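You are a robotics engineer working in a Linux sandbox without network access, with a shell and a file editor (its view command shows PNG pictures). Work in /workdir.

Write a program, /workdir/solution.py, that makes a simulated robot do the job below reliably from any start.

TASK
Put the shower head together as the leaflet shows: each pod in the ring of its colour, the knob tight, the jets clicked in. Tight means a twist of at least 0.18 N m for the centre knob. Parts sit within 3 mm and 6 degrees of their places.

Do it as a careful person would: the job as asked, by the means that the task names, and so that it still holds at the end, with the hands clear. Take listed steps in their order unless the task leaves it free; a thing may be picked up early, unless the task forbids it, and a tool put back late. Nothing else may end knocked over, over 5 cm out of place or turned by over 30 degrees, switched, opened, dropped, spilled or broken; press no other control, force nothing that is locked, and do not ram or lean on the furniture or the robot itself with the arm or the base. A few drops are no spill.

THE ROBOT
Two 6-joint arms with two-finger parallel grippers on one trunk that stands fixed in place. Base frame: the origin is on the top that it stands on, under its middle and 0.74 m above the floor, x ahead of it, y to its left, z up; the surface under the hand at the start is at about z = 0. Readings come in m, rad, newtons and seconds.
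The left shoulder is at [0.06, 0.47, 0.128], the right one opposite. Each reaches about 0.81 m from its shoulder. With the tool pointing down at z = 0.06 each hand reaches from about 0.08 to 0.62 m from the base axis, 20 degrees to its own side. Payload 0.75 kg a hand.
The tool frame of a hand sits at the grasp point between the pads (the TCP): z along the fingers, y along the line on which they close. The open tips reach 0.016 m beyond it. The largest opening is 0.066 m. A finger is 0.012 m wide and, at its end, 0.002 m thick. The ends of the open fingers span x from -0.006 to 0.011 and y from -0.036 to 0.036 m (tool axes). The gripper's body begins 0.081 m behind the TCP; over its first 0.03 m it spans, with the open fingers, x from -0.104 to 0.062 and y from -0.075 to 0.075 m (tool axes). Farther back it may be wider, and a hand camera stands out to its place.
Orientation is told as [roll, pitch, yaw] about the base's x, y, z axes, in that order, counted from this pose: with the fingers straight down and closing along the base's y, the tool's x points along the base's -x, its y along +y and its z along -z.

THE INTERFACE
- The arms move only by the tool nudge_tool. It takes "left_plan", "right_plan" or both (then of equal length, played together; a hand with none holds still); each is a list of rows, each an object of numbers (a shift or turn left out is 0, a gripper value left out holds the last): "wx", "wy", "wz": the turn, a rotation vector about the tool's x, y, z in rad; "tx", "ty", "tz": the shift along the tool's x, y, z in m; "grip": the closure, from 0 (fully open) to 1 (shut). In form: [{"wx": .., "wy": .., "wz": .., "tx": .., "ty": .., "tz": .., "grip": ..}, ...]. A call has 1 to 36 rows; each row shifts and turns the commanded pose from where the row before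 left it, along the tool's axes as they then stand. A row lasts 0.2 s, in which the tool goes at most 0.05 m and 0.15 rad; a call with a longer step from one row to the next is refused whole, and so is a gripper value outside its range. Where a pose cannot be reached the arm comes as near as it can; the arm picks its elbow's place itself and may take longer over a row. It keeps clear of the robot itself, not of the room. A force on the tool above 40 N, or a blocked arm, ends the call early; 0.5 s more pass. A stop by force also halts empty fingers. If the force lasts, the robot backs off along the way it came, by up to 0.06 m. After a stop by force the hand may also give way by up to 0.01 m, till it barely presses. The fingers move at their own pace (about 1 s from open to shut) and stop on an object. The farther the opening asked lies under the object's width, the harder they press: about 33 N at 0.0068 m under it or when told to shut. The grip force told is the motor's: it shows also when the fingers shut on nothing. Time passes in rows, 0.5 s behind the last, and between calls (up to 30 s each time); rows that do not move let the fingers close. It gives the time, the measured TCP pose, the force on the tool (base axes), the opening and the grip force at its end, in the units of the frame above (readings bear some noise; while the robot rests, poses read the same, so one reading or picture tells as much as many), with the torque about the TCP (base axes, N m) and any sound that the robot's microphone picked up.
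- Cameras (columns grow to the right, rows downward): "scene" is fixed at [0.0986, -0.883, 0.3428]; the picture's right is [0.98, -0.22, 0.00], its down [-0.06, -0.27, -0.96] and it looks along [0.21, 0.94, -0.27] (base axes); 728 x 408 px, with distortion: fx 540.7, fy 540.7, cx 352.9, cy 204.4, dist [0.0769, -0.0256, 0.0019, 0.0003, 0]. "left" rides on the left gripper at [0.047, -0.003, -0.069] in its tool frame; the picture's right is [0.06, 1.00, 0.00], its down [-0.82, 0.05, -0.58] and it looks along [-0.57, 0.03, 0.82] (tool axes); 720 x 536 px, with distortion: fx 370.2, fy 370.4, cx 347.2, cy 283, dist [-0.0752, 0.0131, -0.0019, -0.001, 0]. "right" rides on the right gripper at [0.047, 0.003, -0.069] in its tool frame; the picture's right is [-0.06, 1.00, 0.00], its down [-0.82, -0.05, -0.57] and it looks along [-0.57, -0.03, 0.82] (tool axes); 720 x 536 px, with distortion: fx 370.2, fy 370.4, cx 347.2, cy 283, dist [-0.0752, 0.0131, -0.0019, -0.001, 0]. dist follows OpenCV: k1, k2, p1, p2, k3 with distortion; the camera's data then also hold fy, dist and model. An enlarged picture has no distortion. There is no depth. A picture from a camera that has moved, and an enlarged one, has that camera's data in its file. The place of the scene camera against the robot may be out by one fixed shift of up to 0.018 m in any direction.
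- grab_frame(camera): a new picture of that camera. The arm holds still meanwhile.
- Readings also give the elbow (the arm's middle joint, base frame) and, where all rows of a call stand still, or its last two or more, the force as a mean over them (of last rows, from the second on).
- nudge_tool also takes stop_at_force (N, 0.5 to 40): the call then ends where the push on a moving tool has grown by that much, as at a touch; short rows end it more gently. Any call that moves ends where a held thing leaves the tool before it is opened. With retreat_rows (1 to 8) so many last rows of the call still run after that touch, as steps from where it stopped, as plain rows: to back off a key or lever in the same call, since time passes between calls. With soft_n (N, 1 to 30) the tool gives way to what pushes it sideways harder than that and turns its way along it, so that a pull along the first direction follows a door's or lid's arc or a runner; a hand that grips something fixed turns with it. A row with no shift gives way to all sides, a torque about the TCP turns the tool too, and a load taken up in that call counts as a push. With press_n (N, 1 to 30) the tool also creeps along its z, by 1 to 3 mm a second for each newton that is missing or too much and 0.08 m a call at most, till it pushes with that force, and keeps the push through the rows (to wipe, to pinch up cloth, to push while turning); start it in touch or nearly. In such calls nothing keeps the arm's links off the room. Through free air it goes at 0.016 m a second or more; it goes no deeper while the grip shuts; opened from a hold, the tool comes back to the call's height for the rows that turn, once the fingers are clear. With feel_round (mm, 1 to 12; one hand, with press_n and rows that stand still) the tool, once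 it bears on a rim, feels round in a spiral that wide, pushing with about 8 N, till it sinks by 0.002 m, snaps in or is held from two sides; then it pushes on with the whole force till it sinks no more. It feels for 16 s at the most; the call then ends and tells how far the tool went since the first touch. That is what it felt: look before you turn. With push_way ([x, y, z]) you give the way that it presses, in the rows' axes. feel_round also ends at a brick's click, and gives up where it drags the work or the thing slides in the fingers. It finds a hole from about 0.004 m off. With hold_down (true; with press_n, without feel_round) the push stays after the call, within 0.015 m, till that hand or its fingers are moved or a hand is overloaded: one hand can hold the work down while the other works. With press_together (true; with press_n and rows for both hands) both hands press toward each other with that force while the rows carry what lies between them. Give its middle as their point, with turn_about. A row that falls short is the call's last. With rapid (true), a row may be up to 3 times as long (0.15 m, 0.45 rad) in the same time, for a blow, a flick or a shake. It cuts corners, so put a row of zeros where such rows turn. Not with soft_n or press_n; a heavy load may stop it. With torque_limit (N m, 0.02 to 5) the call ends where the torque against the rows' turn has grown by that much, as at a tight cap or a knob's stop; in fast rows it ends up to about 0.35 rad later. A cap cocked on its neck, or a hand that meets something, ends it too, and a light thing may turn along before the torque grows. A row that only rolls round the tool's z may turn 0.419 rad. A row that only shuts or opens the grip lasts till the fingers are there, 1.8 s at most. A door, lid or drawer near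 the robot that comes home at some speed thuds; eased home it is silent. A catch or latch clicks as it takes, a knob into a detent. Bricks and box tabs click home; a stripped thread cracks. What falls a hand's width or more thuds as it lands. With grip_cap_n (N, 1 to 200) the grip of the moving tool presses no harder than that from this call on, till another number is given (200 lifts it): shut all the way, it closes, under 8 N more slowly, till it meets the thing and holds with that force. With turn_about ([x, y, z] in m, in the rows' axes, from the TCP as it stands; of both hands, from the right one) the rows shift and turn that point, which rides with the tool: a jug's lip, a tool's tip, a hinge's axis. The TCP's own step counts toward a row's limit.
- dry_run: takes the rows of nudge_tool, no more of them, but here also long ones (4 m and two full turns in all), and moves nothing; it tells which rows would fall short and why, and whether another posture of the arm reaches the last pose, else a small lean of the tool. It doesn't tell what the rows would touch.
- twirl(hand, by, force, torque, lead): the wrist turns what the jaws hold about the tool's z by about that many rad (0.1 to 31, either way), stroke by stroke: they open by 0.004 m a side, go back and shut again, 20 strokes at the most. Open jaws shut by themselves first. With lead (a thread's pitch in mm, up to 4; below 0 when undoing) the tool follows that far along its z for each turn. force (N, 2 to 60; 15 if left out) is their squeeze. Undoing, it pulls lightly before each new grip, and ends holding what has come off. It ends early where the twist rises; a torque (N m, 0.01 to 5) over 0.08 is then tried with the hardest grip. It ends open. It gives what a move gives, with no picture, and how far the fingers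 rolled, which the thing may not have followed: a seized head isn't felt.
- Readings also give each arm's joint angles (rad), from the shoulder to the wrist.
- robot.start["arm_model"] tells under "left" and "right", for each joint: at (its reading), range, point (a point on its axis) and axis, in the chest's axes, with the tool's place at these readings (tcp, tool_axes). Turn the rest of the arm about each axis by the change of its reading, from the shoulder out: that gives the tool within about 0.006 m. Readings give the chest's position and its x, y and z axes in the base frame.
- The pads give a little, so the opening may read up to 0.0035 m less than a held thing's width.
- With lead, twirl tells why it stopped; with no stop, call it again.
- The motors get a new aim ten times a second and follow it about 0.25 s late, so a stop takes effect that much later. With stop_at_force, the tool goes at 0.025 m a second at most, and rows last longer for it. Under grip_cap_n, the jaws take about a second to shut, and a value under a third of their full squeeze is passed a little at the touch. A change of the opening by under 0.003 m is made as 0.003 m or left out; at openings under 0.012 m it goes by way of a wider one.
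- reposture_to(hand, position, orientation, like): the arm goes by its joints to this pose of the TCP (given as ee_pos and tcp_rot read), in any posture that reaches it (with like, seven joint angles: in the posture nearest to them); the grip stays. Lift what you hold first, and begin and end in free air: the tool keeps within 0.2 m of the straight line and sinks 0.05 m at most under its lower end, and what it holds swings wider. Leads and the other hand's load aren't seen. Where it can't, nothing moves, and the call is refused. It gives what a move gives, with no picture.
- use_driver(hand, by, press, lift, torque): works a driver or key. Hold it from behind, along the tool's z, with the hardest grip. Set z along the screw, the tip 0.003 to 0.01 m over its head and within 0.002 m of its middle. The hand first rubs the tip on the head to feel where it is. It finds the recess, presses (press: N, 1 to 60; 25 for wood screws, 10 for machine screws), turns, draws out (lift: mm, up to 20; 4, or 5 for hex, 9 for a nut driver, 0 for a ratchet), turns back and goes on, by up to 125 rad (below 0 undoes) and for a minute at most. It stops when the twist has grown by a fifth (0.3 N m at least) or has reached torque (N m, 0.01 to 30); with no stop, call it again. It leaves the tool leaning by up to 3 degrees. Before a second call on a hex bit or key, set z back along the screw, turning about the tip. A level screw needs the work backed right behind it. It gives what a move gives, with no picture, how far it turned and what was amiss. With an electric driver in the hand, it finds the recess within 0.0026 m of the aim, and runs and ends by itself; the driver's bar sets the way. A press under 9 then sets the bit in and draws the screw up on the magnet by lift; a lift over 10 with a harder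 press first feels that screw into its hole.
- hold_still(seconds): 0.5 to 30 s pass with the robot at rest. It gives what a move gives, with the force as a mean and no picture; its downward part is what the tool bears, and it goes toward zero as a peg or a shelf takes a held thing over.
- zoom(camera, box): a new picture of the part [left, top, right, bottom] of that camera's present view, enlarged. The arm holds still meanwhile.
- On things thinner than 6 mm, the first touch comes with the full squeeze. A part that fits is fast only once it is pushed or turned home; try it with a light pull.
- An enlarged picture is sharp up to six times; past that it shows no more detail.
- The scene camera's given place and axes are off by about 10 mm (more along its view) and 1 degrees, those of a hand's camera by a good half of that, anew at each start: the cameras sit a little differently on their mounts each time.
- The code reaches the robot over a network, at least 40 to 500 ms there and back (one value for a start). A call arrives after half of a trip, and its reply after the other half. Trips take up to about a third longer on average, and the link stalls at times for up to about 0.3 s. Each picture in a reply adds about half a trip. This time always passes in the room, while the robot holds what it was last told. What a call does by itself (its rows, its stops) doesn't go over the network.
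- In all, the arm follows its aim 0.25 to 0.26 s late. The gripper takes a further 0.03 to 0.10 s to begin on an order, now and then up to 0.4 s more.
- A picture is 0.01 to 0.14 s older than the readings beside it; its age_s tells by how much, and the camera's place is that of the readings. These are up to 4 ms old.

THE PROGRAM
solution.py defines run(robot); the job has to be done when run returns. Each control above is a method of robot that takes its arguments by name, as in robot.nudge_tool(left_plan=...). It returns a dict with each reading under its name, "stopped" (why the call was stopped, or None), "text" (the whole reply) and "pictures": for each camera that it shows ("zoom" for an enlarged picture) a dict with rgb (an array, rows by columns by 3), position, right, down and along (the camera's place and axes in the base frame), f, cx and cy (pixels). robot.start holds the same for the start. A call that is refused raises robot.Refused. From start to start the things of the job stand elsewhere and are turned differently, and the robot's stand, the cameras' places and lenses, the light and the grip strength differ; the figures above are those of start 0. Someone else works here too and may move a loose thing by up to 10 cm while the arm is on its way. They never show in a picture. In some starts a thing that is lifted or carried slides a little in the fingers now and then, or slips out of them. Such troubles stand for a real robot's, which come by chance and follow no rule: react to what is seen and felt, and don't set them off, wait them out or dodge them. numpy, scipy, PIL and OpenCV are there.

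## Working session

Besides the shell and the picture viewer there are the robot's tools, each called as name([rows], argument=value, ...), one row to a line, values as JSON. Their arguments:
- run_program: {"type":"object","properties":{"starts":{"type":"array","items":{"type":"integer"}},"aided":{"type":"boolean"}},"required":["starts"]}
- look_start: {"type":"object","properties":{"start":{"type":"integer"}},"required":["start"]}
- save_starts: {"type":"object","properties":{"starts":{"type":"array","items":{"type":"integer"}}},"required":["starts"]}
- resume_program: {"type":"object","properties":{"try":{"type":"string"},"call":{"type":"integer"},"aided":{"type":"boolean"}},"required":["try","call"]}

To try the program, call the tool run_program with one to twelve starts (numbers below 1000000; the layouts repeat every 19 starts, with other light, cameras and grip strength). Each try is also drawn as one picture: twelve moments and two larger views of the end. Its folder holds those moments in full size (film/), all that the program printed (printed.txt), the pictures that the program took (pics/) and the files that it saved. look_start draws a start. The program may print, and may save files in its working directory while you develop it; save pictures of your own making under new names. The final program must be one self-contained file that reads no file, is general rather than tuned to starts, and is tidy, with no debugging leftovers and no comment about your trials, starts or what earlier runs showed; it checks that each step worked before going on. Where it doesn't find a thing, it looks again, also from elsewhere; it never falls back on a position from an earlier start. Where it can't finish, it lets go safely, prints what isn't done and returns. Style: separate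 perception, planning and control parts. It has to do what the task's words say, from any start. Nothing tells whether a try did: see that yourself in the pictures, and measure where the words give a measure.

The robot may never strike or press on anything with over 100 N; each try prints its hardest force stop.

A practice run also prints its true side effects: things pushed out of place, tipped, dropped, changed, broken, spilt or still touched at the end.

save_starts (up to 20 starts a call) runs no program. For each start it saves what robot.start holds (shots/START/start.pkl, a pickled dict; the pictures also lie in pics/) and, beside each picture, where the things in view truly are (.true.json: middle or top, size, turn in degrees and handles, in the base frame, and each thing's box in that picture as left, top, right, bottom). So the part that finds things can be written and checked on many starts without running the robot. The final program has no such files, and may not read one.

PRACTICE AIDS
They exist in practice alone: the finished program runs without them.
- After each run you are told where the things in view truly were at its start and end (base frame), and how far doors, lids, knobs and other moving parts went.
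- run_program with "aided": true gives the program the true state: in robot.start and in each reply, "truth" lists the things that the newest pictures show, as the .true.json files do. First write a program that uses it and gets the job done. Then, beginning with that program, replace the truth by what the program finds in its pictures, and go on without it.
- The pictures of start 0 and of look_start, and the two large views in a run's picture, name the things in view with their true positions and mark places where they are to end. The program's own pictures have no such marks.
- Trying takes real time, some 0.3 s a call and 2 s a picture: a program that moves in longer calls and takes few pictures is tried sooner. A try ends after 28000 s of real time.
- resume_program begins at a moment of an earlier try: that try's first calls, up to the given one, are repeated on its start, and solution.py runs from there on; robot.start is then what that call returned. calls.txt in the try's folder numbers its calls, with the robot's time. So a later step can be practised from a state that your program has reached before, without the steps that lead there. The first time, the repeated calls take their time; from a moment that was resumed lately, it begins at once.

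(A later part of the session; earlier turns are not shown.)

```bash
cd /workdir; cat src/g_plan.py
```

```text
# =============================================================================
# Planning: paths and viewpoints
# =============================================================================

WIDE_OPEN = 66 * MM
SIGHT_LINE = unit(np.array([-0.27, 0, 1]))


def leeway(scene, points):
    return scene.clearance(points) - scene.trespass(points)


def plan_route(linkage, scene, start, goal, carried):
    """Corners of a path in joint angles, along which the `carried` points (tool frame) keep clear."""
    def room(joints):
        return leeway(scene, carry(linkage.forward(joints), carried))

    def tightest(corners, enough):
        least = np.inf
        for a, b in zip(corners, corners[1:]):
            count = int(np.abs((b - a) * (35, 35, 25, 15, 15, 8)).sum()) + 2
            for joints in np.linspace(a, b, count):
                least = min(least, room(joints))
                if least < enough:
                    return least
        return least

    wanted = min(12 * MM, room(start) - MM, room(goal) - MM)
    best, best_room = None, -np.inf
    for rise, draw_in in sorted(product((0, 0.05, 0.1, 0.17, 0.26, 0.4), (0, 0.3, 0.7)), key=lambda way: way[0] + way[1] / 2):
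        detour = np.array([0, -rise - draw_in / 2, draw_in, 0, rise - draw_in / 2, 0])
        corners = [start, *np.clip([start + detour, goal + detour], Linkage.LOW, Linkage.HIGH), goal] if detour.any() else [start, goal]
        least = min(tightest(corners, best_room), tightest(corners[1:-1], best_room) - 0.5 * (12 * MM - wanted))
        if least > best_room:
            best, best_room = corners, least
        if least >= wanted:
            break
    if best_room < min(wanted, 0) - 3 * MM - scene.doubt / 2:
        raise Setback("no free way for the hand")
    return best[1:]


@dataclass
class Viewpoint:
    tool: np.ndarray
    joints: np.ndarray
    eye: np.ndarray
    ray: np.ndarray
    hidden: float = 0.0


def viewpoints(calibration, scene, point, distances, leans):
    """Free poses of the open hand from which its camera sees a point."""
    linkage, camera, hand = calibration.linkage, calibration.mount[:3, 3], hand_points(WIDE_OPEN)
    found = []
    for distance, lean, swing in product(distances, leans, np.arange(-150, 151, 15) * DEG):
        axes = tool_axes(linkage.bearing(point) + swing, lean)
        tool = pose(point - axes @ (camera + SIGHT_LINE * distance), axes)
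        joints = linkage.joints(tool)
        if linkage.allows(joints) and joints[2] > 0.3 and scene.in_plain_view(point, carry(tool, camera)):
            points = carry(tool, hand)
            if scene.clearance(points) > 15 * MM - scene.doubt / 2 and not scene.trespass(points):
                found.append(Viewpoint(tool, joints, carry(tool, camera), axes @ SIGHT_LINE))
    return found


def varied_viewpoints(choices, count):
    """Viewpoints whose postures differ as much as can be, in an order that spares the wrist."""
    chosen = sorted(choices, key=lambda spot: abs(spot.joints[5]))[:1]
    while 0 < len(chosen) < min(count, len(choices)):
        chosen.append(max(choices, key=lambda spot: min(np.linalg.norm((spot.joints - other.joints) * (2, 2, 1, 2, 1, 0.6))
                                                        for other in chosen)))
    return sorted(chosen, key=lambda spot: spot.joints[5])


def next_viewpoint(choices, joints, rays_so_far, facing=np.zeros(3)):
    """A steep, clear viewpoint near the present posture that looks another way, and if asked against `facing`."""
    def cost(spot):
        nearest = min((np.arccos(np.clip(spot.ray @ ray, -1, 1)) for ray in rays_so_far), default=np.pi)
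        return (np.linalg.norm(spot.joints - joints) + 3 * (1 + spot.tool[2, 2]) + 20 * spot.hidden
                + 30 * max(35 * DEG - nearest, 0) / max(len(rays_so_far), 1) ** 2 + 15 * spot.ray @ facing)
    if not choices:
        raise Setback("no place to look from")
    return min(choices, key=cost)


# =============================================================================
# Planning: taking a part and setting it down
# =============================================================================

FINGER_END = 16 * MM
PAD_MIDDLE = 3 * MM
LETTING_GO = 7 * MM
AMPLE_ROOM = 3 * MM
LIFT = 25 * MM
DEPTHS = np.array([4.5, 2.5]) * MM
SEATING_LEANS = np.array([0, -10, 10, -20, 20]) * DEG
RIGHTING_LEANS = np.array([-40, 40, -50, 50]) * DEG
ANY_LEANS = np.r_[RIGHTING_LEANS, np.array([0, -15, 15, -30, 30, -90, 90, -130, 130, -140, 140]) * DEG]


@dataclass
class Hold:
    """A way to hold a part, as the tool's poses in the part's frame: one for each turn about its axis."""

    tools: list
    width: float
    cost: float


def holds_on(shape, leans, off_axis=PAD_MIDDLE):
    """Holds across a part's round side, the tool leaning from its axis by each of `leans`.

    Those in which the hand's camera sees the part end on cost more, as its tilt is then hard to tell.
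    """
    radius, upper, lower = shape.grip
    spins = np.arange(0, 2 * np.pi - 0.01, shape.period if shape is ROTOR else 15 * DEG)
    holds = []
    for lean, depth in product(leans, DEPTHS):
        pinch = UP * (upper + (lower - upper) * abs(lean) / np.pi)
        axes = tool_axes(0, lean)
        tool = pose(pinch - axes @ (off_axis, 0, FINGER_END - depth), axes)
        end_on = abs(lean - 28 * DEG) < 13 * DEG
        cost = min(abs(lean), 60 * DEG) / (20 * DEG) + (DEPTHS[0] - depth) / (2 * MM) + 1.5 * end_on
        holds.append(Hold([pose(axes=turn(UP * spin)) @ tool for spin in spins], 2 * radius, cost))
    return holds


def holds_by_the_ends(shape):
    """Holds on the two flat faces of a small part that lies on its side."""
    sideways = [pose(axes=turn(X_AXIS * side * np.pi / 2)) @ pose((-PAD_MIDDLE, 0, DEPTHS[0] - FINGER_END)) for side in (-1, 1)]
    return [Hold([pose(shape.middle, turn(UP * spin)) @ tool for spin in np.arange(0, 360, 15) * DEG], shape.height, 4)
            for tool in sideways if shape.girth < shape.height]


def levelled(body):
    """The same body turned about its axis till its y axis is level, where its turn does not matter."""
    if body.shape.girth > body.shape.height or not DEG < tilt(body.frame) < 179 * DEG:
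        return body
    level = unit(np.cross(UP, body.axis))
    return Body(body.shape, pose(body.frame[:3, 3], np.c_[np.cross(level, body.axis), level, body.axis]), body.score)


@dataclass
class Place:
    """Where a part is to go.

    It comes straight down from `approach` above it, has to be centred within `tolerance` at `gate` above it,
    and may come to rest up to `slack` above it.
    """

    body: Body
    approach: float = LIFT
    gate: float = 0.0
    slack: float = 4 * MM
    tolerance: float = 1.5 * MM
    worth: float = 0.0
    keyed: bool = False

    def holds(self, body):
        """Whether a body sits here."""
        local = inverse(self.body.frame) @ body.frame
        return (np.hypot(*local[:2, 3]) < 2 * MM and -2 * MM < local[2, 3] < self.slack
                and tilt(local) < np.clip(1.5 * MM / body.shape.girth, 2 * DEG, 6 * DEG))

    def release_pose(self, tool, held):
        """The pose nearest to `tool` at which the held part is in this place."""
        axes, goal = (tool @ held.frame)[:3, :3], self.body.frame[:3, :3]
        axes = goal if self.keyed else goal @ axes_along(goal.T @ axes[:, 2]).T @ goal.T @ axes
        return pose(self.body.frame[:3, 3], axes) @ inverse(held.frame)


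def merit(linkage, scene, tool, hand, approach, least):
    """How good a pose is for the hand to be let down into; -inf if it has less than `least` room."""
    slant = np.pi - tilt(tool)
    if slant > 56 * DEG:
        return -np.inf
    joints = linkage.joints(shifted(tool, UP * approach))
    if not (linkage.allows(joints) and linkage.allows(linkage.joints(tool))):
        return -np.inf
    points, room = carry(tool, hand), AMPLE_ROOM
    for lift in (0, 6 * MM, 14 * MM, LIFT):
        room = min(room, scene.clearance(points + UP * lift))
        if room < least:
            return -np.inf
    strain = 6 * max(0.6 - joints[2], 0) + 40 * max(0.42 - joints[2], 0) + (joints[3] / 1.1) ** 2 + (joints[5] / 2.0) ** 2
    return (1.5 * (room - AMPLE_ROOM) - 0.3 * scene.trespass(points)) / MM - strain - slant / (30 * DEG) - 5 * abs(tool[2, 1])


def merits(linkage, scene, body, hold, margin, least, approach=LIFT):
    """The merit of each turn of a hold on a body, the fingers `margin` wider than the body."""
    hand, scene = hand_points(hold.width + margin), scene.having(body)
    return np.array([merit(linkage, scene, body.frame @ tool, hand, approach, least) for tool in hold.tools])


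@dataclass
class Errand:
    """A hand takes a part at `grasp`, from `opening`, and brings it to a place."""

    side: str
    grasp: np.ndarray
    opening: float
    width: float
    place: Place
    merit: float


def best_errand(side, linkage, scene, part, holds, places, least):
    """The best way for one arm to bring a part to one of these places, or None."""
    best = None
    for hold in sorted(holds, key=lambda hold: hold.cost):
        if not places or best and best.merit > max(place.worth for place in places) - hold.cost - 1:
            break
        wide, narrow = (merits(linkage, scene, part, hold, margin, least) for margin in (2 * LETTING_GO, LETTING_GO))
        taking = np.maximum(wide, narrow - 1.5)
        for place in places if np.isfinite(taking).any() else ():
            leaving = merits(linkage, scene, place.body, hold, LETTING_GO, least, place.approach)
            totals = taking + (leaving if place.keyed else leaving.max()) + place.worth - hold.cost
            k = totals.argmax()
            if totals[k] > (best.merit if best else -np.inf):
                opening = hold.width + LETTING_GO * (2 if wide[k] == taking[k] else 1)
                best = Errand(side, part.frame @ hold.tools[k], opening, hold.width, place, totals[k])
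    return best


def free_spots(scene, shape, linkages, near, count=3):
    """Level, free spots in easy reach of these arms."""
    def worth(spot):
        room = scene.room_at(spot) - shape.girth
        stretch = sum(max(abs(apart(linkage.shoulder, spot) - 0.42) - 0.08, 0) for linkage in linkages)
        return -np.inf if room < 4 * MM else min(room - 0.04, 0) / 0.006 - stretch / 0.025 - apart(spot, near) / 0.15

    grid = [scene.floor(np.array([x, y, 0])) for x in np.arange(0.14, 0.45, 0.015) for y in np.arange(-0.33, 0.2, 0.015)]
    spots = []
    for value, spot in sorted(((worth(spot), spot) for spot in grid), key=lambda pair: -pair[0]):
        if np.isfinite(value) and len(spots) < count and all(apart(spot, other) > 0.06 for other, _ in spots):
            spots.append((spot, value))
    return spots


def standing_places(shape, spots):
    return [Place(Body(shape, pose(spot)), worth=worth) for spot, worth in spots]


def lying_places(shape, spots, linkage, scene):
    """Places on its side from which this arm can stand a part up."""
    places = []
    for (spot, worth), way in product(spots[:2], circle(1, 12)):
        body = levelled(body_at(shape, spot + UP * shape.girth, axes_along(np.r_[way, 0])))
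        onward = max(merits(linkage, scene, body, hold, LETTING_GO, -MM).max() for hold in holds_on(shape, RIGHTING_LEANS))
        places.append(Place(body, worth=worth + onward))
    return sorted((place for place in places if np.isfinite(place.worth)), key=lambda place: -place.worth)[:14]


def plan_errand(linkages, fitter, scene, part, seat):
    """The next errand for a part: to its seat (if given) by the `fitter` arm, else to stand free, else to lie free."""
    shape, part = part.shape, levelled(part)
    seating = holds_on(shape, [0], 0) if shape is KNOB else holds_on(shape, SEATING_LEANS)
    sides = sorted(linkages, key=lambda side: apart(linkages[side].shoulder, part.middle) - 0.1 * (side == fitter))

    def errands(least):
        yield seat and best_errand(fitter, linkages[fitter], scene, part, seating, [seat], least)
        spots = {side: free_spots(scene, shape, {linkages[side], linkages[fitter]}, part.middle) for side in sides}
        for side in sides:
            yield best_errand(side, linkages[side], scene, part, holds_on(shape, ANY_LEANS), standing_places(shape, spots[side]), least)
        for side in sides if tilt(part.frame) > 45 * DEG else ():
            places = lying_places(shape, spots[side], linkages[fitter], scene)
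            yield best_errand(side, linkages[side], scene, part, holds_on(shape, ANY_LEANS) + holds_by_the_ends(shape), places, least)

    for least, lowest_merit in ((0.5 * MM, -14), (-1 * MM, -25), (-3 * MM, -np.inf)):
        for errand in errands(least):
            if errand and errand.merit > lowest_merit + errand.place.worth:
                return errand
    raise Setback("no way to take hold of it")


def plan_release(linkage, scene, tool, held, width, place):
    """The best pose of the tool that sets the held part in a place."""
    frame = place.body.frame
    nearest = inverse(frame) @ place.release_pose(tool, held)
    spins = [0] if place.keyed else np.arange(-180, 180, 7.5) * DEG
    hold = Hold([pose(axes=turn(UP * spin)) @ nearest for spin in spins], width, 0)
    totals = merits(linkage, scene, place.body, hold, LETTING_GO, -1.5 * MM, place.approach) - 0.2 * np.abs(spins)
    if not np.isfinite(totals.max()):
        raise Setback("it cannot be set down the way that it is held")
    return frame @ hold.tools[totals.argmax()]


def plan_press(linkage, scene, body):
    """The best pose of the shut hand with its tips on a body's top, and the point of the tips that touches."""
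    choices = []
    for lean in SEATING_LEANS:
        tip, axes = np.array([PAD_MIDDLE + 3.5 * MM * np.sign(lean), 0, FINGER_END]), tool_axes(0, lean)
        tool = pose(UP * body.shape.height - axes @ tip, axes)
        hold = Hold([pose(axes=turn(UP * spin)) @ tool for spin in np.arange(0, 360, 15) * DEG], 0, abs(lean) / (10 * DEG))
        totals = [merit(linkage, scene, body.frame @ tool, hand_points(0), LIFT, 0) - hold.cost for tool in hold.tools]
        choices.append((max(totals), body.frame @ hold.tools[np.argmax(totals)], tip))
    best, tool, tip = max(choices, key=lambda choice: choice[0])
    if not np.isfinite(best):
        raise Setback("no room to press on it")
    return tool, tip


def plan_turning_grasp(linkage, body, roll):
    """The pose of the hand round a standing body, its axis on the body's and its wrist at this roll."""
    joints = linkage.joints(body.frame @ holds_on(body.shape, [0], 0)[0].tools[0])
    return linkage.forward(np.r_[joints[:5], roll])
```

```bash
cd /workdir; cat src/b_shapes.py; grep -v "EXP" runs/017_start3/printed.txt | sed -n '222,290p' | cut -c1-250
```

```text
# =============================================================================
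# The parts' shapes (in millimetres; z is the axis, and points up when fitted)
# =============================================================================

@dataclass
class Edges:
    """Points on a thing's edges, each with the direction of its edge."""

    points: np.ndarray
    tangents: np.ndarray

    def __add__(self, other):
        return Edges(np.vstack([self.points, other.points]), np.vstack([self.tangents, other.tangents]))

    def __getitem__(self, chosen):
        return Edges(self.points[chosen], self.tangents[chosen])

    def __len__(self):
        return len(self.points)

    def carried(self, frame):
        return Edges(carry(frame, self.points), self.tangents @ frame[:3, :3].T)


NO_EDGES = Edges(np.zeros((0, 3)), np.zeros((0, 3)))


def round_edges(radius, height, count, centres=((0, 0),)):
    """Level circles about each of the centres."""
    rim = circle(1.0, count, 0.5)
    points = (np.asarray(centres)[:, None] + radius * rim).reshape(-1, 2)
    tangents = np.tile(np.c_[-rim[:, 1], rim[:, 0], np.zeros(count)], (len(centres), 1))
    return Edges(np.c_[points, np.full(len(points), height)] * MM, tangents)


def straight_edges(corners, step=0.7):
    """The lines from each corner to the next."""
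    edges = NO_EDGES
    for start, end in zip(np.array(corners[:-1], float), np.array(corners[1:], float)):
        count = max(int(np.linalg.norm(end - start) / step), 1)
        points = start + np.outer((np.arange(count) + 0.5) / count, end - start)
        edges += Edges(points * MM, np.tile(unit(end - start), (count, 1)))
    return edges


def notch_edges(inner, outer, half_width, height):
    return straight_edges([(outer, -half_width, height), (inner, -half_width, height),
                           (inner, half_width, height), (outer, half_width, height)], 0.3)


class Shape:
    """A turned body, given by its profile of (radius, height), with marks on it.

    The marks repeat after `period` about the axis; the key, on the +x side, is there once.
    Where vanes stand out from the profile, `bulk` is a profile that takes them in.
    `grip` is the radius at which it is held, and the height from above and from below.
    """

    CELL = 0.1 * MM
    SURROUND = 30 * MM
    RAY_STEPS = np.geomspace(0.5 * MM, 0.11, 40)

    def __init__(self, profile, marks=NO_EDGES, period=0.0, key=NO_EDGES, unseen=(), bulk=None, grip=()):
        self.profile = np.array(profile, float) * MM
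        self.radius, self.height = self.profile.max(axis=0)
        self.middle = UP * self.height / 2
        self.marks, self.period, self.key = marks, period, key
        self.step = self.radius / 12
        self.rims = sum((round_edges(r, z, int(2 * np.pi * r * MM / self.step) + 8)
                         for r, z in profile if r > 0 and (r, z) not in unseen), NO_EDGES)
        self.walls = np.array([(r, z) for (r, low), (r_next, high) in zip(self.profile, self.profile[1:])
                               if r == r_next and high > low
                               for z in np.arange(low + self.step / 2, high, self.step)])
        section = np.zeros((round(self.height / self.CELL) + 3, round(self.radius / self.CELL) + 3), np.uint8)
        cv2.fillPoly(section, [np.round(self.profile / self.CELL + (0, 1)).astype(np.int32)], 1)
        self.section = cv2.erode(section, np.ones((3, 3), np.uint8)) > 0
        self.bulk, self.grip = np.array(bulk or profile, float) * MM, np.array(grip) * MM
        self.girth = self.bulk[:, 0].max()
        solid = np.zeros((int((self.height + 2 * self.SURROUND) / self.CELL), int((self.girth + self.SURROUND) / self.CELL)), np.uint8)
        cv2.fillPoly(solid, [np.round((self.bulk + (0, self.SURROUND)) / self.CELL).astype(np.int32)], 1)
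        self.distances = (ndimage.distance_transform_edt(1 - solid) - ndimage.distance_transform_edt(solid)) * self.CELL

    def distance(self, points):
        """From the surface, negative within; it is not told beyond SURROUND."""
        rows = np.clip((points[..., 2] + self.SURROUND) / self.CELL, 0, len(self.distances) - 1)
        columns = np.minimum(np.hypot(points[..., 0], points[..., 1]) / self.CELL, self.distances.shape[1] - 1)
        return self.distances[rows.astype(int), columns.astype(int)]

    def contains(self, points):
        rows = np.clip(np.round(points[..., 2] / self.CELL + 1), 0, len(self.section) - 1)
        columns = np.minimum(np.round(np.hypot(points[..., 0], points[..., 1]) / self.CELL), self.section.shape[1] - 1)
        return self.section[rows.astype(int), columns.astype(int)]

    def hides(self, points, eye):
        """Which points this body hides from the eye, all in its own frame."""
        rays = unit(eye - points)
        return self.contains(points[:, None] + rays[:, None] * self.RAY_STEPS[:, None]).any(axis=1)

    def outline(self, eye):
        """The rims, and the lines along which the eye grazes the walls."""
        edges = self.rims
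        radii, heights = self.walls[self.walls[:, 0] < np.hypot(eye[0], eye[1])].T
        for side in (-1, 1):
            angles = heading(eye) + side * np.arccos(radii / np.hypot(eye[0], eye[1]))
            edges += Edges(np.c_[radii * np.cos(angles), radii * np.sin(angles), heights], np.tile(UP, (len(radii), 1)))
        return edges


def spray_plate_marks():
    holes = circle(JET_CIRCLE / MM, 4, 0.5)
    dots = np.vstack([circle(radius, count, 0.5) for radius, count in ((19, 16), (27, 20), (36, 28), (46, 36))])
    clear = np.linalg.norm(dots[:, None] - np.vstack([holes, (49, 0)]), axis=2).min(axis=1) > 8.7
    return round_edges(1.0, 4.2, 6, dots[clear]) + round_edges(4.3, 4, 16, holes)


def rotor_marks():
    vane = straight_edges([(14, -1, 11), (23, -1, 11), (23, 1, 11), (14, 1, 11)], 1.5)
    return sum((vane.carried(pose(axes=turn(UP * k * np.pi / 6))) for k in range(12)), NO_EDGES)


def ring_marks():
    small, *large = np.roll(circle(RING_CIRCLE / MM, 4), 2, axis=0)
    return (round_edges(7.3, 11, 24, [small]) + round_edges(9.8, 11.3, 24, [small])
            + round_edges(11.35, 11, 32, large) + round_edges(13.8, 11.4, 32, large))


def rib_edges():
    return straight_edges([(43.3, -2, 22), (43.3, -2, 43), (43.3, 2, 43), (43.3, 2, 22)], 1.0)


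RING_CIRCLE = 29 * MM
JET_CIRCLE = 34 * MM

POD = Shape([(0, 0), (10, 0), (11, 1), (11, 15), (10, 16), (0, 16)],
            round_edges(1.2, 16, 8, np.vstack([(0, 0), circle(4, 6), circle(7.6, 12)])), np.pi / 3, grip=(11, 13, 3.5))
LIMITER = Shape([(0, 0), (6, 0), (7, 1), (7, 15), (6, 16), (0, 16)], round_edges(1, 16, 8, circle(3.7, 6)), np.pi / 3,
                grip=(7, 13, 3.5))
JET = Shape([(0, 0), (3, 0), (4, 1), (4, 4), (6.5, 4), (6.5, 13.5), (5, 15), (0, 15)], round_edges(1.3, 15.2, 20),
            grip=(6.5, 11.5, 6))
KNOB = Shape([(0, 0), (14.5, 0), (14.5, 15), (12.5, 17), (0, 17)], grip=(14.5, 9, 7))
ROTOR = Shape([(11.4, 0), (14, 0), (14, 10.5), (13.5, 11), (11.4, 11), (10.3, 10), (10.3, 1)], rotor_marks(), np.pi / 6,
              unseen=[(14, 0), (14, 10.5)], bulk=[(10.3, 0), (23, 0), (23, 11), (10.3, 11)], grip=(23, 7.5, 3.5))
CHANNEL_PLATE = Shape([(6.3, 0), (47.1, 0), (47.1, 4), (10, 4), (10, 15.5), (9.5, 16), (6.4, 16), (5.25, 15), (5.25, 1.2)],
                      round_edges(2.6, 4.2, 20, circle(34, 12, 0.5)), np.pi / 6, notch_edges(42.3, 47, 2.7, 4),
                      grip=(10, 12, 12))
SPRAY_PLATE = Shape([(6.3, 0), (51.9, 0), (51.9, 4), (12, 4), (12, 13.5), (11.5, 14), (6.4, 14), (5.2, 13), (5.2, 1.1)],
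                    spray_plate_marks(), np.pi / 2, notch_edges(42.5, 52, 2.7, 4), grip=(12, 11, 11))
BOWL = Shape([(0, 0), (52, 0), (52, 38.5), (51.5, 39), (49, 39), (48, 38), (48, 22), (45, 22), (45, 6), (5, 6),
              (5, 51), (4, 52), (3, 52), (3, 63), (2, 64), (0, 64)],
             ring_marks(), 2 * np.pi, rib_edges(), unseen=[(52, 0), (51.5, 39), (4, 52), (3, 52)])
[467 p131] ===== fasten t=1619 clock=1310.3
[470 p131]     line_up [ 0.77 -0.21 -4.31] yaw -0.05 elbow 0.29
[472 p131]   closed in [ 0.71 -0.44  0.48]
[571 p134]    bowl 0.78 [ 0.46 -0.35 -0.16] -0.07 heading -0.07
[571 p134] seat check centre knob score 0.64 col 0.77 [413.31 -17.5   74.25] tilt 0.9 | truth off [-3.69  2.5  -0.75] tilt 0 
[571 p134]    off seat [ 0.17 -0.05  1.24] 1.06
[571 p134] ===== jet t=1971 clock=1595.8
[576 p136] inspect left jet score 0.92 col 0.89 [311.32  95.46  19.79] tilt 0.2 | truth off [-4.68  2.46 -0.21] tilt 0 bear 1.0
[576 p136] errand right SEAT merit -5.8 open 27 psi 20 slant 20 t=1987
[579 p137]   hover 0.72 [ 0.8 -0.6  0. ]
[581 p137]     line_up [0.2  0.9  0.85] yaw -0.09 elbow 0.80
[583 p137]   closed in [-0.57  0.94 -0.73]
[584 p137]   gap 11.3 13.0 33.4 [ 0.42  0.21 -1.43]
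[587 p138]   in hand 0.89 [ 4.23  0.   15.14] -> [ 4.15  0.22 15.45] axis [-19.67  -0.   -53.81] -> [-19.99   0.52 -53.69]
[589 p138]     line_up [-0.25  1.46  0.71] yaw 0.05 elbow 0.83
[590 p138]     line_up [ 0.67  0.24 -0.49] yaw 0.03 elbow 0.83
[591 p139]   in hand 0.65 [ 4.15  0.22 15.45] -> [ 4.21  0.34 15.36] axis [-19.99   0.52 -53.69] -> [-20.05  -0.28 -53.67]
[592 p139]    sunk [0.67 0.6  2.62] [-0.1, -1.0, 8.3]
[593 p139]    sunk [0.92 0.62 0.53] [-1.8, -0.2, 7.2]
[594 p139]    pushed [ 0.67  0.07 -0.08] [-0.1, 1.6, 8.2]
[601 p141]    bowl 0.78 [0.52 0.1  0.14] -0.41 heading -0.48
[601 p141] seat check jet score 0.69 col 0.52 [437.58   6.31  59.74] tilt 1.0 | truth off [-3.42  2.31 -0.26] tilt 0 
[601 p141]    off seat [-0.35 -0.24  1.53] 1.18
[601 p141] ===== fasten t=2102 clock=1683.8
[604 p141]     line_up [1.45 0.46 1.23] yaw -0.49 elbow 0.77
[605 p141]     line_up [-1.01  1.2  -1.33] yaw 0.02 elbow 0.79
[606 p141]     line_up [-0.2  -0.2  -1.23] yaw -0.34 elbow 0.79
[608 p141]    press 6 [-0.18  0.13  2.25] [-0.6, 0.9, 12.2] slant 20
[609 p141]    press 10 [-1.07 -0.8   1.57] [-0.5, 1.4, 17.5] slant 20
[610 p141]    press 14 [-1.33 -0.9   1.58] [-0.5, -1.2, 17.4] slant 20
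[611 p141]   >> ['stopped in row 1 (right hand): the force on the tool passed its limit at 40 N (the readings are from after the stop); the commanded pose is now the measured one']
[618 p143]    bowl 0.79 [-0.27  0.18 -0.01] 0.44 heading -0.04
[618 p143] seat check jet score 0.70 col 0.53 [437.49   7.2   59.73] tilt 0.6 | truth off [-3.51  3.2  -0.27] tilt 0 
[618 p143]    off seat [0.08 0.39 1.53] 0.74
[618 p143] SETBACK it is not fast
[622 p145] inspect right jet score 0.90 col 0.45 [437.77   7.22  59.79] tilt 0.1 | truth off [-3.23  3.22 -0.21] tilt 0 bear -1.8
[626 p147]    bowl 0.82 [ 0.08  0.12 -0.05] 0.02 heading -0.02
[626 p147] seat check jet score 0.73 col 0.55 [437.58   7.25  59.7 ] tilt 0.6 | truth off [-3.42  3.25 -0.3 ] tilt 0 
[626 p147]    off seat [0.08 0.27 1.55] 0.73
[626 p147] ===== fasten t=2216 clock=1755.5
[629 p147]     line_up [ 0.91  0.38 -0.07] yaw 0.00 elbow 0.78
[631 p147]    press 6 [-0.33 -0.7   2.05] [-1.5, -2.2, 9.6] slant 20
[632 p147]    press 10 [-0.21 -0.73  1.94] [0.3, 0.7, 15.9] slant 20
[633 p147]   >> ['heard: snap']
[633 p147]    press 14 [-0.21 -0.92  0.75] [-1.4, -0.5, 18.9] slant 20
[639 p149]    bowl 0.80 [-0.67 -0.18  0.05] 0.08 heading 0.06
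[639 p149] seat check jet score 0.75 col 0.51 [436.63   6.89  58.54] tilt 0.3 | truth off [-4.37  2.89 -0.46] tilt 0 
[639 p149]    off seat [-0.14  0.04  0.34] 0.48
[639 p149] ===== jet t=2279 clock=1790.9
[643 p151] inspect right jet score 0.89 col 0.76 [ 267.9  -124.1    19.39] tilt 0.1 | truth off [-3.1   1.9  -0.61] tilt 0 bear 0.6
[643 p151] errand right SEAT merit -3.3 open 27 psi 10 slant 10 t=2290
[645 p152]   hover 0.68 [0. 0. 0.]
[647 p152]     line_up [ 0.7   0.06 -0.75] yaw 0.05 elbow 1.75
[649 p152]   closed in [ 0.61  0.25 -1.1 ]
[650 p152]   gap 11.6 13.0 33.2 [ 0.73  0.13 -1.11]
[653 p153]   in hand 0.88 [ 3.86  0.   15.97] -> [ 4.31  0.29 17.45] axis [ -9.73  -0.   -56.46] -> [ -9.77  -0.16 -56.46]
[655 p153]     line_up [ 0.78  0.79 -0.41] yaw 0.24 elbow 0.59
[656 p153]     line_up [-0.34  0.67 -4.52] yaw 0.19 elbow 0.60
[657 p154]   in hand 0.84 [ 4.31  0.29 17.45] -> [ 4.41  0.31 17.3 ] axis [ -9.77  -0.16 -56.46] -> [ -9.95  -0.16 -56.42]
[658 p154]    sunk [0.21 0.66 1.28] [2.3, 2.5, 11.2]
[659 p154]    pushed [0.18 0.67 1.18] [1.7, 1.9, 15.7]
[666 p156]    bowl 0.82 [ 0.23  0.41 -0.14] -0.69 heading -0.63
[666 p156] seat check jet score 0.81 col 0.47 [389.1    7.88  59.45] tilt 0.7 | truth off [-3.9   2.88 -0.55] tilt 0 
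[666 p156]    off seat [-0.05  0.3   1.52] 0.67
[666 p156] ===== fasten t=2392 clock=1863.1
[669 p156]     line_up [0.99 0.89 1.24] yaw 0.10 elbow 0.67
[670 p156]     line_up [-0.1   0.66 -3.66] yaw 0.19 elbow 0.69
[672 p156]    press 6 [-0.35 -0.71  1.96] [-1.0, -3.0, 9.5] slant 10
[673 p156]   >> ['heard: snap']
```

```bash
cd /workdir; for s in 0 1 3 5 9 11; do echo == $s; awk '/===== jet/{f=1} f' runs/017_start$s/printed.txt | grep -E "press|>>|off seat|SETBACK|=====|pushed|rocked" | cut -c1-130 | sed 's/ p[0-9]*\]/]/; s/  */ /g'; done | head -330
```

```text
== 0
[531] ===== jet t=1834 clock=1380.7
[551] pushed [0.48 0.71 1.51] [1.0, 1.2, 14.0]
[558] off seat [0.39 0.21 1.4 ] 0.59
[558] ===== fasten t=1925 clock=1449.9
[564] press 6 [-0.63 -0.81 0.7 ] [-0.3, -0.7, 11.9] slant 10
[565] press 10 [-0.51 -0.68 0.5 ] [-0.3, 0.4, 17.7] slant 10
[566] >> ['heard: snap']
[566] press 14 [-0.69 -0.79 -0.18] [-0.4, -1.4, 19.1] slant 10
[572] off seat [ 0.08 -0.09 0.28] 0.39
[572] ===== jet t=1985 clock=1489.0
[596] pushed [-0.71 0.09 1.49] [1.3, 1.5, 9.0]
[603] off seat [-0.27 0.06 1.68] 0.38
[603] ===== fasten t=2100 clock=1577.9
[609] press 6 [-0.01 0.66 0.96] [3.3, 3.4, 16.1] slant 0
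[610] press 10 [-0.11 0.46 0.96] [0.9, 0.4, 16.9] slant 0
[611] press 14 [-0.31 0.42 0.87] [0.7, 1.8, 19.9] slant 0
[612] >> ['heard: snap']
[612] press 18 [-0.01 0.23 -0.23] [1.1, 1.6, 22.5] slant 0
[618] off seat [0.01 0.18 0.4 ] 0.57
[618] ===== jet t=2166 clock=1616.7
[640] >> ['heard: snap']
[641] pushed [0.56 0.56 0.72] [1.5, 1.7, 13.8]
[648] off seat [0.22 0.55 0.52] 2.13
[648] ===== fasten t=2259 clock=1691.6
[654] press 6 [0.69 0.96 0.17] [0.9, 1.6, 16.7] slant 0
[655] press 10 [0.79 0.96 0.17] [2.3, 1.1, 17.5] slant 0
[656] press 14 [0.69 0.96 0.07] [1.8, 2.1, 22.8] slant 0
[657] press 18 [ 0.69 0.86 -0.03] [4.4, 3.8, 31.5] slant 0
[658] press 22 [ 0.68 0.87 -0.13] [2.4, 0.9, 34.2] slant 0
[659] press 26 [ 0.58 0.67 -0.63] [2.6, 2.9, 37.3] slant 0
[660] >> ['stopped in row 3 (right hand): the force on the tool passed its limit at 47 N (the readings are from after the s
[667] off seat [0.01 0.07 0.27] 0.53
[667] ===== jet t=2334 clock=1736.6
[689] pushed [0.04 0.29 1.59] [0.0, 0.5, 14.3]
[696] off seat [-0.13 -0.15 1.53] 0.30
[696] ===== fasten t=2442 clock=1815.5
[703] press 6 [-0.02 -0.04 0.94] [1.5, 1.5, 13.7] slant 0
[704] press 10 [-0.31 -0.29 0.52] [2.0, 1.6, 17.5] slant 0
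[705] >> ['heard: snap']
[705] press 14 [-0.03 -0.38 -0.39] [3.2, 3.3, 20.6] slant 0
[711] off seat [0.02 0.08 0.28] 0.54
== 1
[586] ===== jet t=2047 clock=1530.2
[607] pushed [0.55 1.01 0.53] [1.6, 1.9, 13.4]
[614] off seat [0.4 0.12 1.31] 0.67
[614] ===== fasten t=2141 clock=1599.9
[619] >> ['heard: snap']
[619] press 6 [1.56 0.44 0.53] [1.5, 1.3, 7.6] slant 11
[625] off seat [ 0.14 -0.11 0.17] 0.75
[625] ===== jet t=2172 clock=1626.4
[645] pushed [1.21 1.04 3.38] [0.5, 1.5, 12.3]
[646] rocked [-0.91 -0.28 0.51] [1.3, 0.6, 5.5]
[653] off seat [0.21 0. 1.46] 0.36
[653] ===== fasten t=2273 clock=1697.4
[659] press 6 [-0.19 -0.07 1.18] [2.1, 3.6, 13.9] slant 1
[660] press 10 [-0.21 -0.19 1.09] [1.2, 2.5, 14.9] slant 1
[661] >> ['heard: snap']
[661] press 14 [0. 0.24 0.1 ] [1.1, 1.7, 18.5] slant 1
[667] off seat [ 0.08 -0.03 0.22] 0.40
[667] ===== jet t=2321 clock=1734.5
[691] >> ['heard: snap']
[691] pushed [-0.1 0.91 0.05] [2.2, 1.7, 8.6]
[698] off seat [0.15 0.05 0.29] 0.36
[698] ===== fasten t=2431 clock=1820.5
[705] press 6 [-0.52 -0.14 0.15] [-0.3, 1.6, 10.3] slant 1
[706] press 10 [-0.42 -0.14 0.05] [0.9, 0.0, 16.1] slant 1
[707] press 14 [-0.52 -0.14 -0.05] [0.3, 0.5, 20.9] slant 1
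[708] press 18 [-0.55 -0.25 -0.05] [0.9, 1.5, 23.5] slant 1
[709] press 22 [-0.55 -0.31 -0.13] [1.9, 4.1, 35.7] slant 1
[710] press 26 [-0.55 -0.31 -0.13] [0.9, 1.7, 37.1] slant 1
[711] press 30 [-0.45 -0.61 -0.04] [0.5, 2.8, 39.6] slant 1
[717] off seat [0.12 0.64 0.24] 2.50
[717] ===== jet t=2509 clock=1874.1
[739] pushed [-0.45 0.32 1.55] [-0.1, -0.7, 11.5]
[746] off seat [-0.13 0.3 1.49] 0.41
[746] ===== fasten t=2606 clock=1953.5
[752] press 6 [ 0.11 -0.26 1.17] [1.6, 0.7, 15.2] slant 1
[753] press 10 [ 0.11 -0.36 1.17] [0.7, 0.8, 16.0] slant 1
[754] >> ['heard: snap']
[754] press 14 [ 0.3 -0.66 0.47] [0.6, 0.8, 19.1] slant 1
[760] off seat [0.04 0.08 0.33] 0.27
== 3
[571] ===== jet t=1971 clock=1595.8
[594] pushed [ 0.67 0.07 -0.08] [-0.1, 1.6, 8.2]
[601] off seat [-0.35 -0.24 1.53] 1.18
[601] ===== fasten t=2102 clock=1683.8
[608] press 6 [-0.18 0.13 2.25] [-0.6, 0.9, 12.2] slant 20
[609] press 10 [-1.07 -0.8 1.57] [-0.5, 1.4, 17.5] slant 20
[610] press 14 [-1.33 -0.9 1.58] [-0.5, -1.2, 17.4] slant 20
[611] >> ['stopped in row 1 (right hand): the force on the tool passed its limit at 40 N (the readings are from after the s
[618] off seat [0.08 0.39 1.53] 0.74
[618] SETBACK it is not fast
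[626] off seat [0.08 0.27 1.55] 0.73
[626] ===== fasten t=2216 clock=1755.5
[631] press 6 [-0.33 -0.7 2.05] [-1.5, -2.2, 9.6] slant 20
[632] press 10 [-0.21 -0.73 1.94] [0.3, 0.7, 15.9] slant 20
[633] >> ['heard: snap']
[633] press 14 [-0.21 -0.92 0.75] [-1.4, -0.5, 18.9] slant 20
[639] off seat [-0.14 0.04 0.34] 0.48
[639] ===== jet t=2279 clock=1790.9
[659] pushed [0.18 0.67 1.18] [1.7, 1.9, 15.7]
[666] off seat [-0.05 0.3 1.52] 0.67
[666] ===== fasten t=2392 clock=1863.1
[672] press 6 [-0.35 -0.71 1.96] [-1.0, -3.0, 9.5] slant 10
[673] >> ['heard: snap']
[673] press 10 [-0.53 -0.39 1.05] [1.3, 1.5, 15.2] slant 10
[679] off seat [0.08 0.14 0.45] 0.38
[679] ===== jet t=2466 clock=1901.2
[700] pushed [-0.87 0.13 1.35] [-1.7, -2.6, 10.7]
[707] off seat [-0.33 0.14 1.8 ] 0.80
[707] ===== fasten t=2587 clock=1980.0
[713] press 6 [0.28 0.78 1.44] [2.4, 3.5, 16.6] slant 0
[714] press 10 [-0.04 0.83 1.35] [1.9, 1.7, 18.9] slant 0
[715] >> ['heard: snap']
[715] press 14 [0.08 0.31 0.34] [1.0, 0.6, 17.5] slant 0
[721] off seat [0.08 0.18 0.45] 0.61
[721] ===== jet t=2653 clock=2021.8
[745] pushed [-0.16 0.21 -0.41] [1.3, 1.3, 6.3]
[773] pushed [0.03 0.35 1.18] [3.6, 2.3, 13.0]
[780] off seat [-0.12 0.33 1.6 ] 0.78
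[780] ===== fasten t=2860 clock=2205.8
[786] press 6 [-0.14 0.75 2.01] [-1.0, -1.4, 15.2] slant 10
[787] press 10 [-0.76 0.49 1.81] [-0.6, -0.5, 15.9] slant 10
[788] press 14 [-1.08 0.27 1.42] [-0.6, -0.8, 19.0] slant 10
[789] >> ['heard: snap']
[789] press 18 [-0.85 0.28 0.51] [0.5, 0.1, 27.1] slant 10
[795] off seat [-0.13 -0.02 0.47] 0.55
== 5
[474] ===== jet t=1791 clock=1337.3
[498] pushed [ 0.01 0.26 -0.08] [1.1, 1.3, 12.0]
[505] off seat [0.78 0.32 1.7 ] 1.42
[505] ===== fasten t=1913 clock=1435.8
[511] press 6 [-0.01 -0.17 1.41] [0.3, 0.2, 10.3] slant 10
[512] >> ['heard: snap']
[512] press 10 [0.04 0.17 0.4 ] [2.2, 3.9, 19.8] slant 10
[518] off seat [0.39 0.28 0.27] 0.69
[518] ===== jet t=1969 clock=1476.1
[539] pushed [-0.38 0.01 2.02] [-0.2, -0.5, 9.2]
[546] off seat [-0.07 0.34 1.86] 1.24
[546] ===== fasten t=2069 clock=1559.0
[552] press 6 [0.44 0.09 1.56] [-0.4, 1.8, 15.2] slant 0
[553] press 10 [ 0.44 -0.01 1.46] [1.9, 1.6, 19.1] slant 0
[554] >> ['heard: snap']
[554] press 14 [ 0.32 -0.34 0.56] [0.4, 1.0, 20.1] slant 0
[560] off seat [0.33 0.19 0.62] 0.69
[560] ===== jet t=2128 clock=1600.4
[581] pushed [0.4 0.38 2.08] [1.6, 1.9, 14.7]
[588] off seat [0.44 0.3 1.85] 0.90
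[588] ===== fasten t=2231 clock=1684.5
[594] press 6 [-0.29 0.22 1.47] [0.9, 0.3, 14.4] slant 0
[595] press 10 [-0.71 0.34 1.37] [0.9, 1.7, 15.1] slant 0
[596] >> ['heard: snap']
[596] press 14 [-0.49 0.02 0.07] [1.3, 1.9, 26.2] slant 0
[602] off seat [0.19 0.5 0.51] 1.91
[602] ===== jet t=2289 clock=1727.4
[626] pushed [-0.13 -0.57 1.28] [1.9, 2.2, 11.1]
[633] off seat [-0.06 -0.12 1.77] 0.15
[633] ===== fasten t=2420 clock=1834.0
[639] press 6 [ 0.8 -0.32 1.18] [4.0, 2.7, 17.2] slant 0
[640] press 10 [ 0.57 -0.55 1.18] [2.5, 1.7, 17.4] slant 0
[641] press 14 [ 0.8 -0.97 0.88] [1.6, 1.2, 18.6] slant 0
[642] >> ['heard: snap']
[642] press 18 [ 0.87 -0.75 0.18] [0.4, -0.1, 27.8] slant 0
[648] off seat [0.02 0.19 0.69] 0.58
== 9
[542] ===== jet t=1843 clock=1348.6
[563] >> ['heard: snap']
[563] pushed [0.11 0.15 0.89] [-1.1, -0.9, 7.4]
[570] off seat [0.22 0.13 0.35] 0.68
[570] ===== fasten t=1935 clock=1421.5
[577] press 6 [-0.76 0.62 1.1 ] [1.8, 2.4, 17.1] slant 10
[578] press 10 [-0.87 0.5 1.19] [-1.9, -1.0, 16.9] slant 10
[579] press 14 [-0.87 0.5 1.29] [-3.2, -2.8, 19.6] slant 10
[580] press 18 [-0.85 0.39 1.29] [-1.0, -0.4, 24.9] slant 10
[581] press 22 [-0.95 0.29 1.29] [-0.4, 1.7, 28.2] slant 10
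[582] >> ['stopped in row 4 (right hand): the force on the tool passed its limit at 42 N (the readings are from after the s
[589] off seat [0.2 0.05 0.42] 0.58
[589] ===== jet t=2003 clock=1472.9
[608] pushed [0.16 0.12 2.25] [3.0, 2.5, 15.9]
[615] off seat [0.25 0.16 1.62] 0.38
[615] ===== fasten t=2085 clock=1529.8
[621] press 6 [0.31 0.24 1.32] [2.6, 3.7, 13.2] slant 0
[622] press 10 [0.31 0.24 1.42] [0.3, 0.6, 16.1] slant 0
[623] >> ['heard: snap']
[623] press 14 [-0.03 0.13 0.59] [2.8, 4.6, 21.3] slant 0
[629] off seat [ 0.15 -0.07 0.52] 0.49
[629] ===== jet t=2134 clock=1567.9
[651] pushed [-0.11 -0.16 1.65] [1.3, 1.4, 12.5]
[658] off seat [-0.07 0.47 1.31] 2.61
[658] ===== fasten t=2233 clock=1642.7
[664] press 6 [0.66 0.62 2.25] [2.4, 1.6, 15.1] slant 0
[665] press 10 [0.67 0.52 2.35] [0.6, 0.8, 16.4] slant 0
[666] >> ['heard: snap']
[666] press 14 [0.64 0.18 1.53] [0.4, -0.5, 19.8] slant 0
[672] off seat [0.28 0.63 0.55] 2.48
[672] ===== jet t=2281 clock=1680.8
[696] pushed [0.69 0.61 0.95] [0.3, -0.2, 6.1]
[722] pushed [0.55 0.37 1.54] [0.7, 0.7, 12.9]
[729] off seat [-0.07 -0.01 1.7 ] 0.34
[729] ===== fasten t=2483 clock=1843.2
[735] press 6 [-0.12 0.5 1.42] [3.6, 3.3, 15.8] slant 0
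[736] press 10 [-0.28 0.5 1.5 ] [2.1, 3.2, 18.7] slant 0
[737] press 14 [-0.38 0.5 1.5 ] [1.7, 2.9, 19.2] slant 0
[738] >> ['heard: snap']
[738] press 18 [-0.26 0.49 0.9 ] [0.8, 1.1, 22.8] slant 0
[744] off seat [-0.01 0.07 0.57] 0.20
== 11
[561] ===== jet t=2195 clock=1555.1
[583] pushed [0.14 0.34 1.15] [0.2, 0.5, 12.6]
[590] off seat [-0.21 0.03 1.5 ] 0.85
[590] ===== fasten t=2303 clock=1639.6
[595] >> ['heard: snap']
[595] press 6 [0.31 0.72 0.66] [2.0, 1.2, 11.3] slant 10
[601] off seat [0.2 0.16 0.07] 0.34
[601] ===== jet t=2339 clock=1666.8
[623] pushed [0.14 0.09 1.51] [-0.5, -1.0, 11.4]
[630] off seat [ 0.2 -0.04 1.71] 0.10
[630] ===== fasten t=2446 clock=1750.4
[636] press 6 [-0.07 -0.36 1.42] [0.1, -0.9, 11.1] slant 0
[637] press 10 [-0.07 -0.36 1.32] [1.5, 2.0, 17.4] slant 0
[638] >> ['heard: snap']
[638] press 14 [-0.54 -0.66 0.49] [0.4, 1.8, 22.9] slant 0
[644] off seat [0.04 0. 0.58] 0.02
[644] ===== jet t=2503 clock=1788.0
[670] pushed [-0.32 0.03 1.57] [0.7, -0.6, 8.1]
[677] off seat [-0.11 0.52 1.55] 1.18
[677] ===== fasten t=2635 clock=1899.8
[683] press 6 [-0.18 0.53 1.33] [-0.1, 1.5, 9.2] slant 0
[684] press 10 [-0.28 0.43 1.13] [-0.4, -0.1, 15.5] slant 0
[685] press 14 [-0.28 0.33 1.13] [-0.1, 1.4, 19.6] slant 0
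[686] >> ['heard: snap']
[686] press 18 [-0.05 0.41 0.12] [2.3, 0.7, 22.2] slant 0
[692] off seat [0.28 0.63 0.42] 2.94
[692] ===== jet t=2690 clock=1941.1
[713] pushed [0.1 0.3 1.48] [0.6, 0.5, 9.1]
[720] off seat [-0.19 -0.18 1.5 ] 0.27
[720] ===== fasten t=2782 clock=2014.5
[726] press 6 [1.58 0.47 1.11] [2.0, 1.9, 12.8] slant 0
[727] >> ['heard: snap']
[727] press 10 [1.29 0.43 0.29] [5.1, 4.8, 19.4] slant 0
[733] off seat [0.07 0.07 0.4 ] 0.43
```

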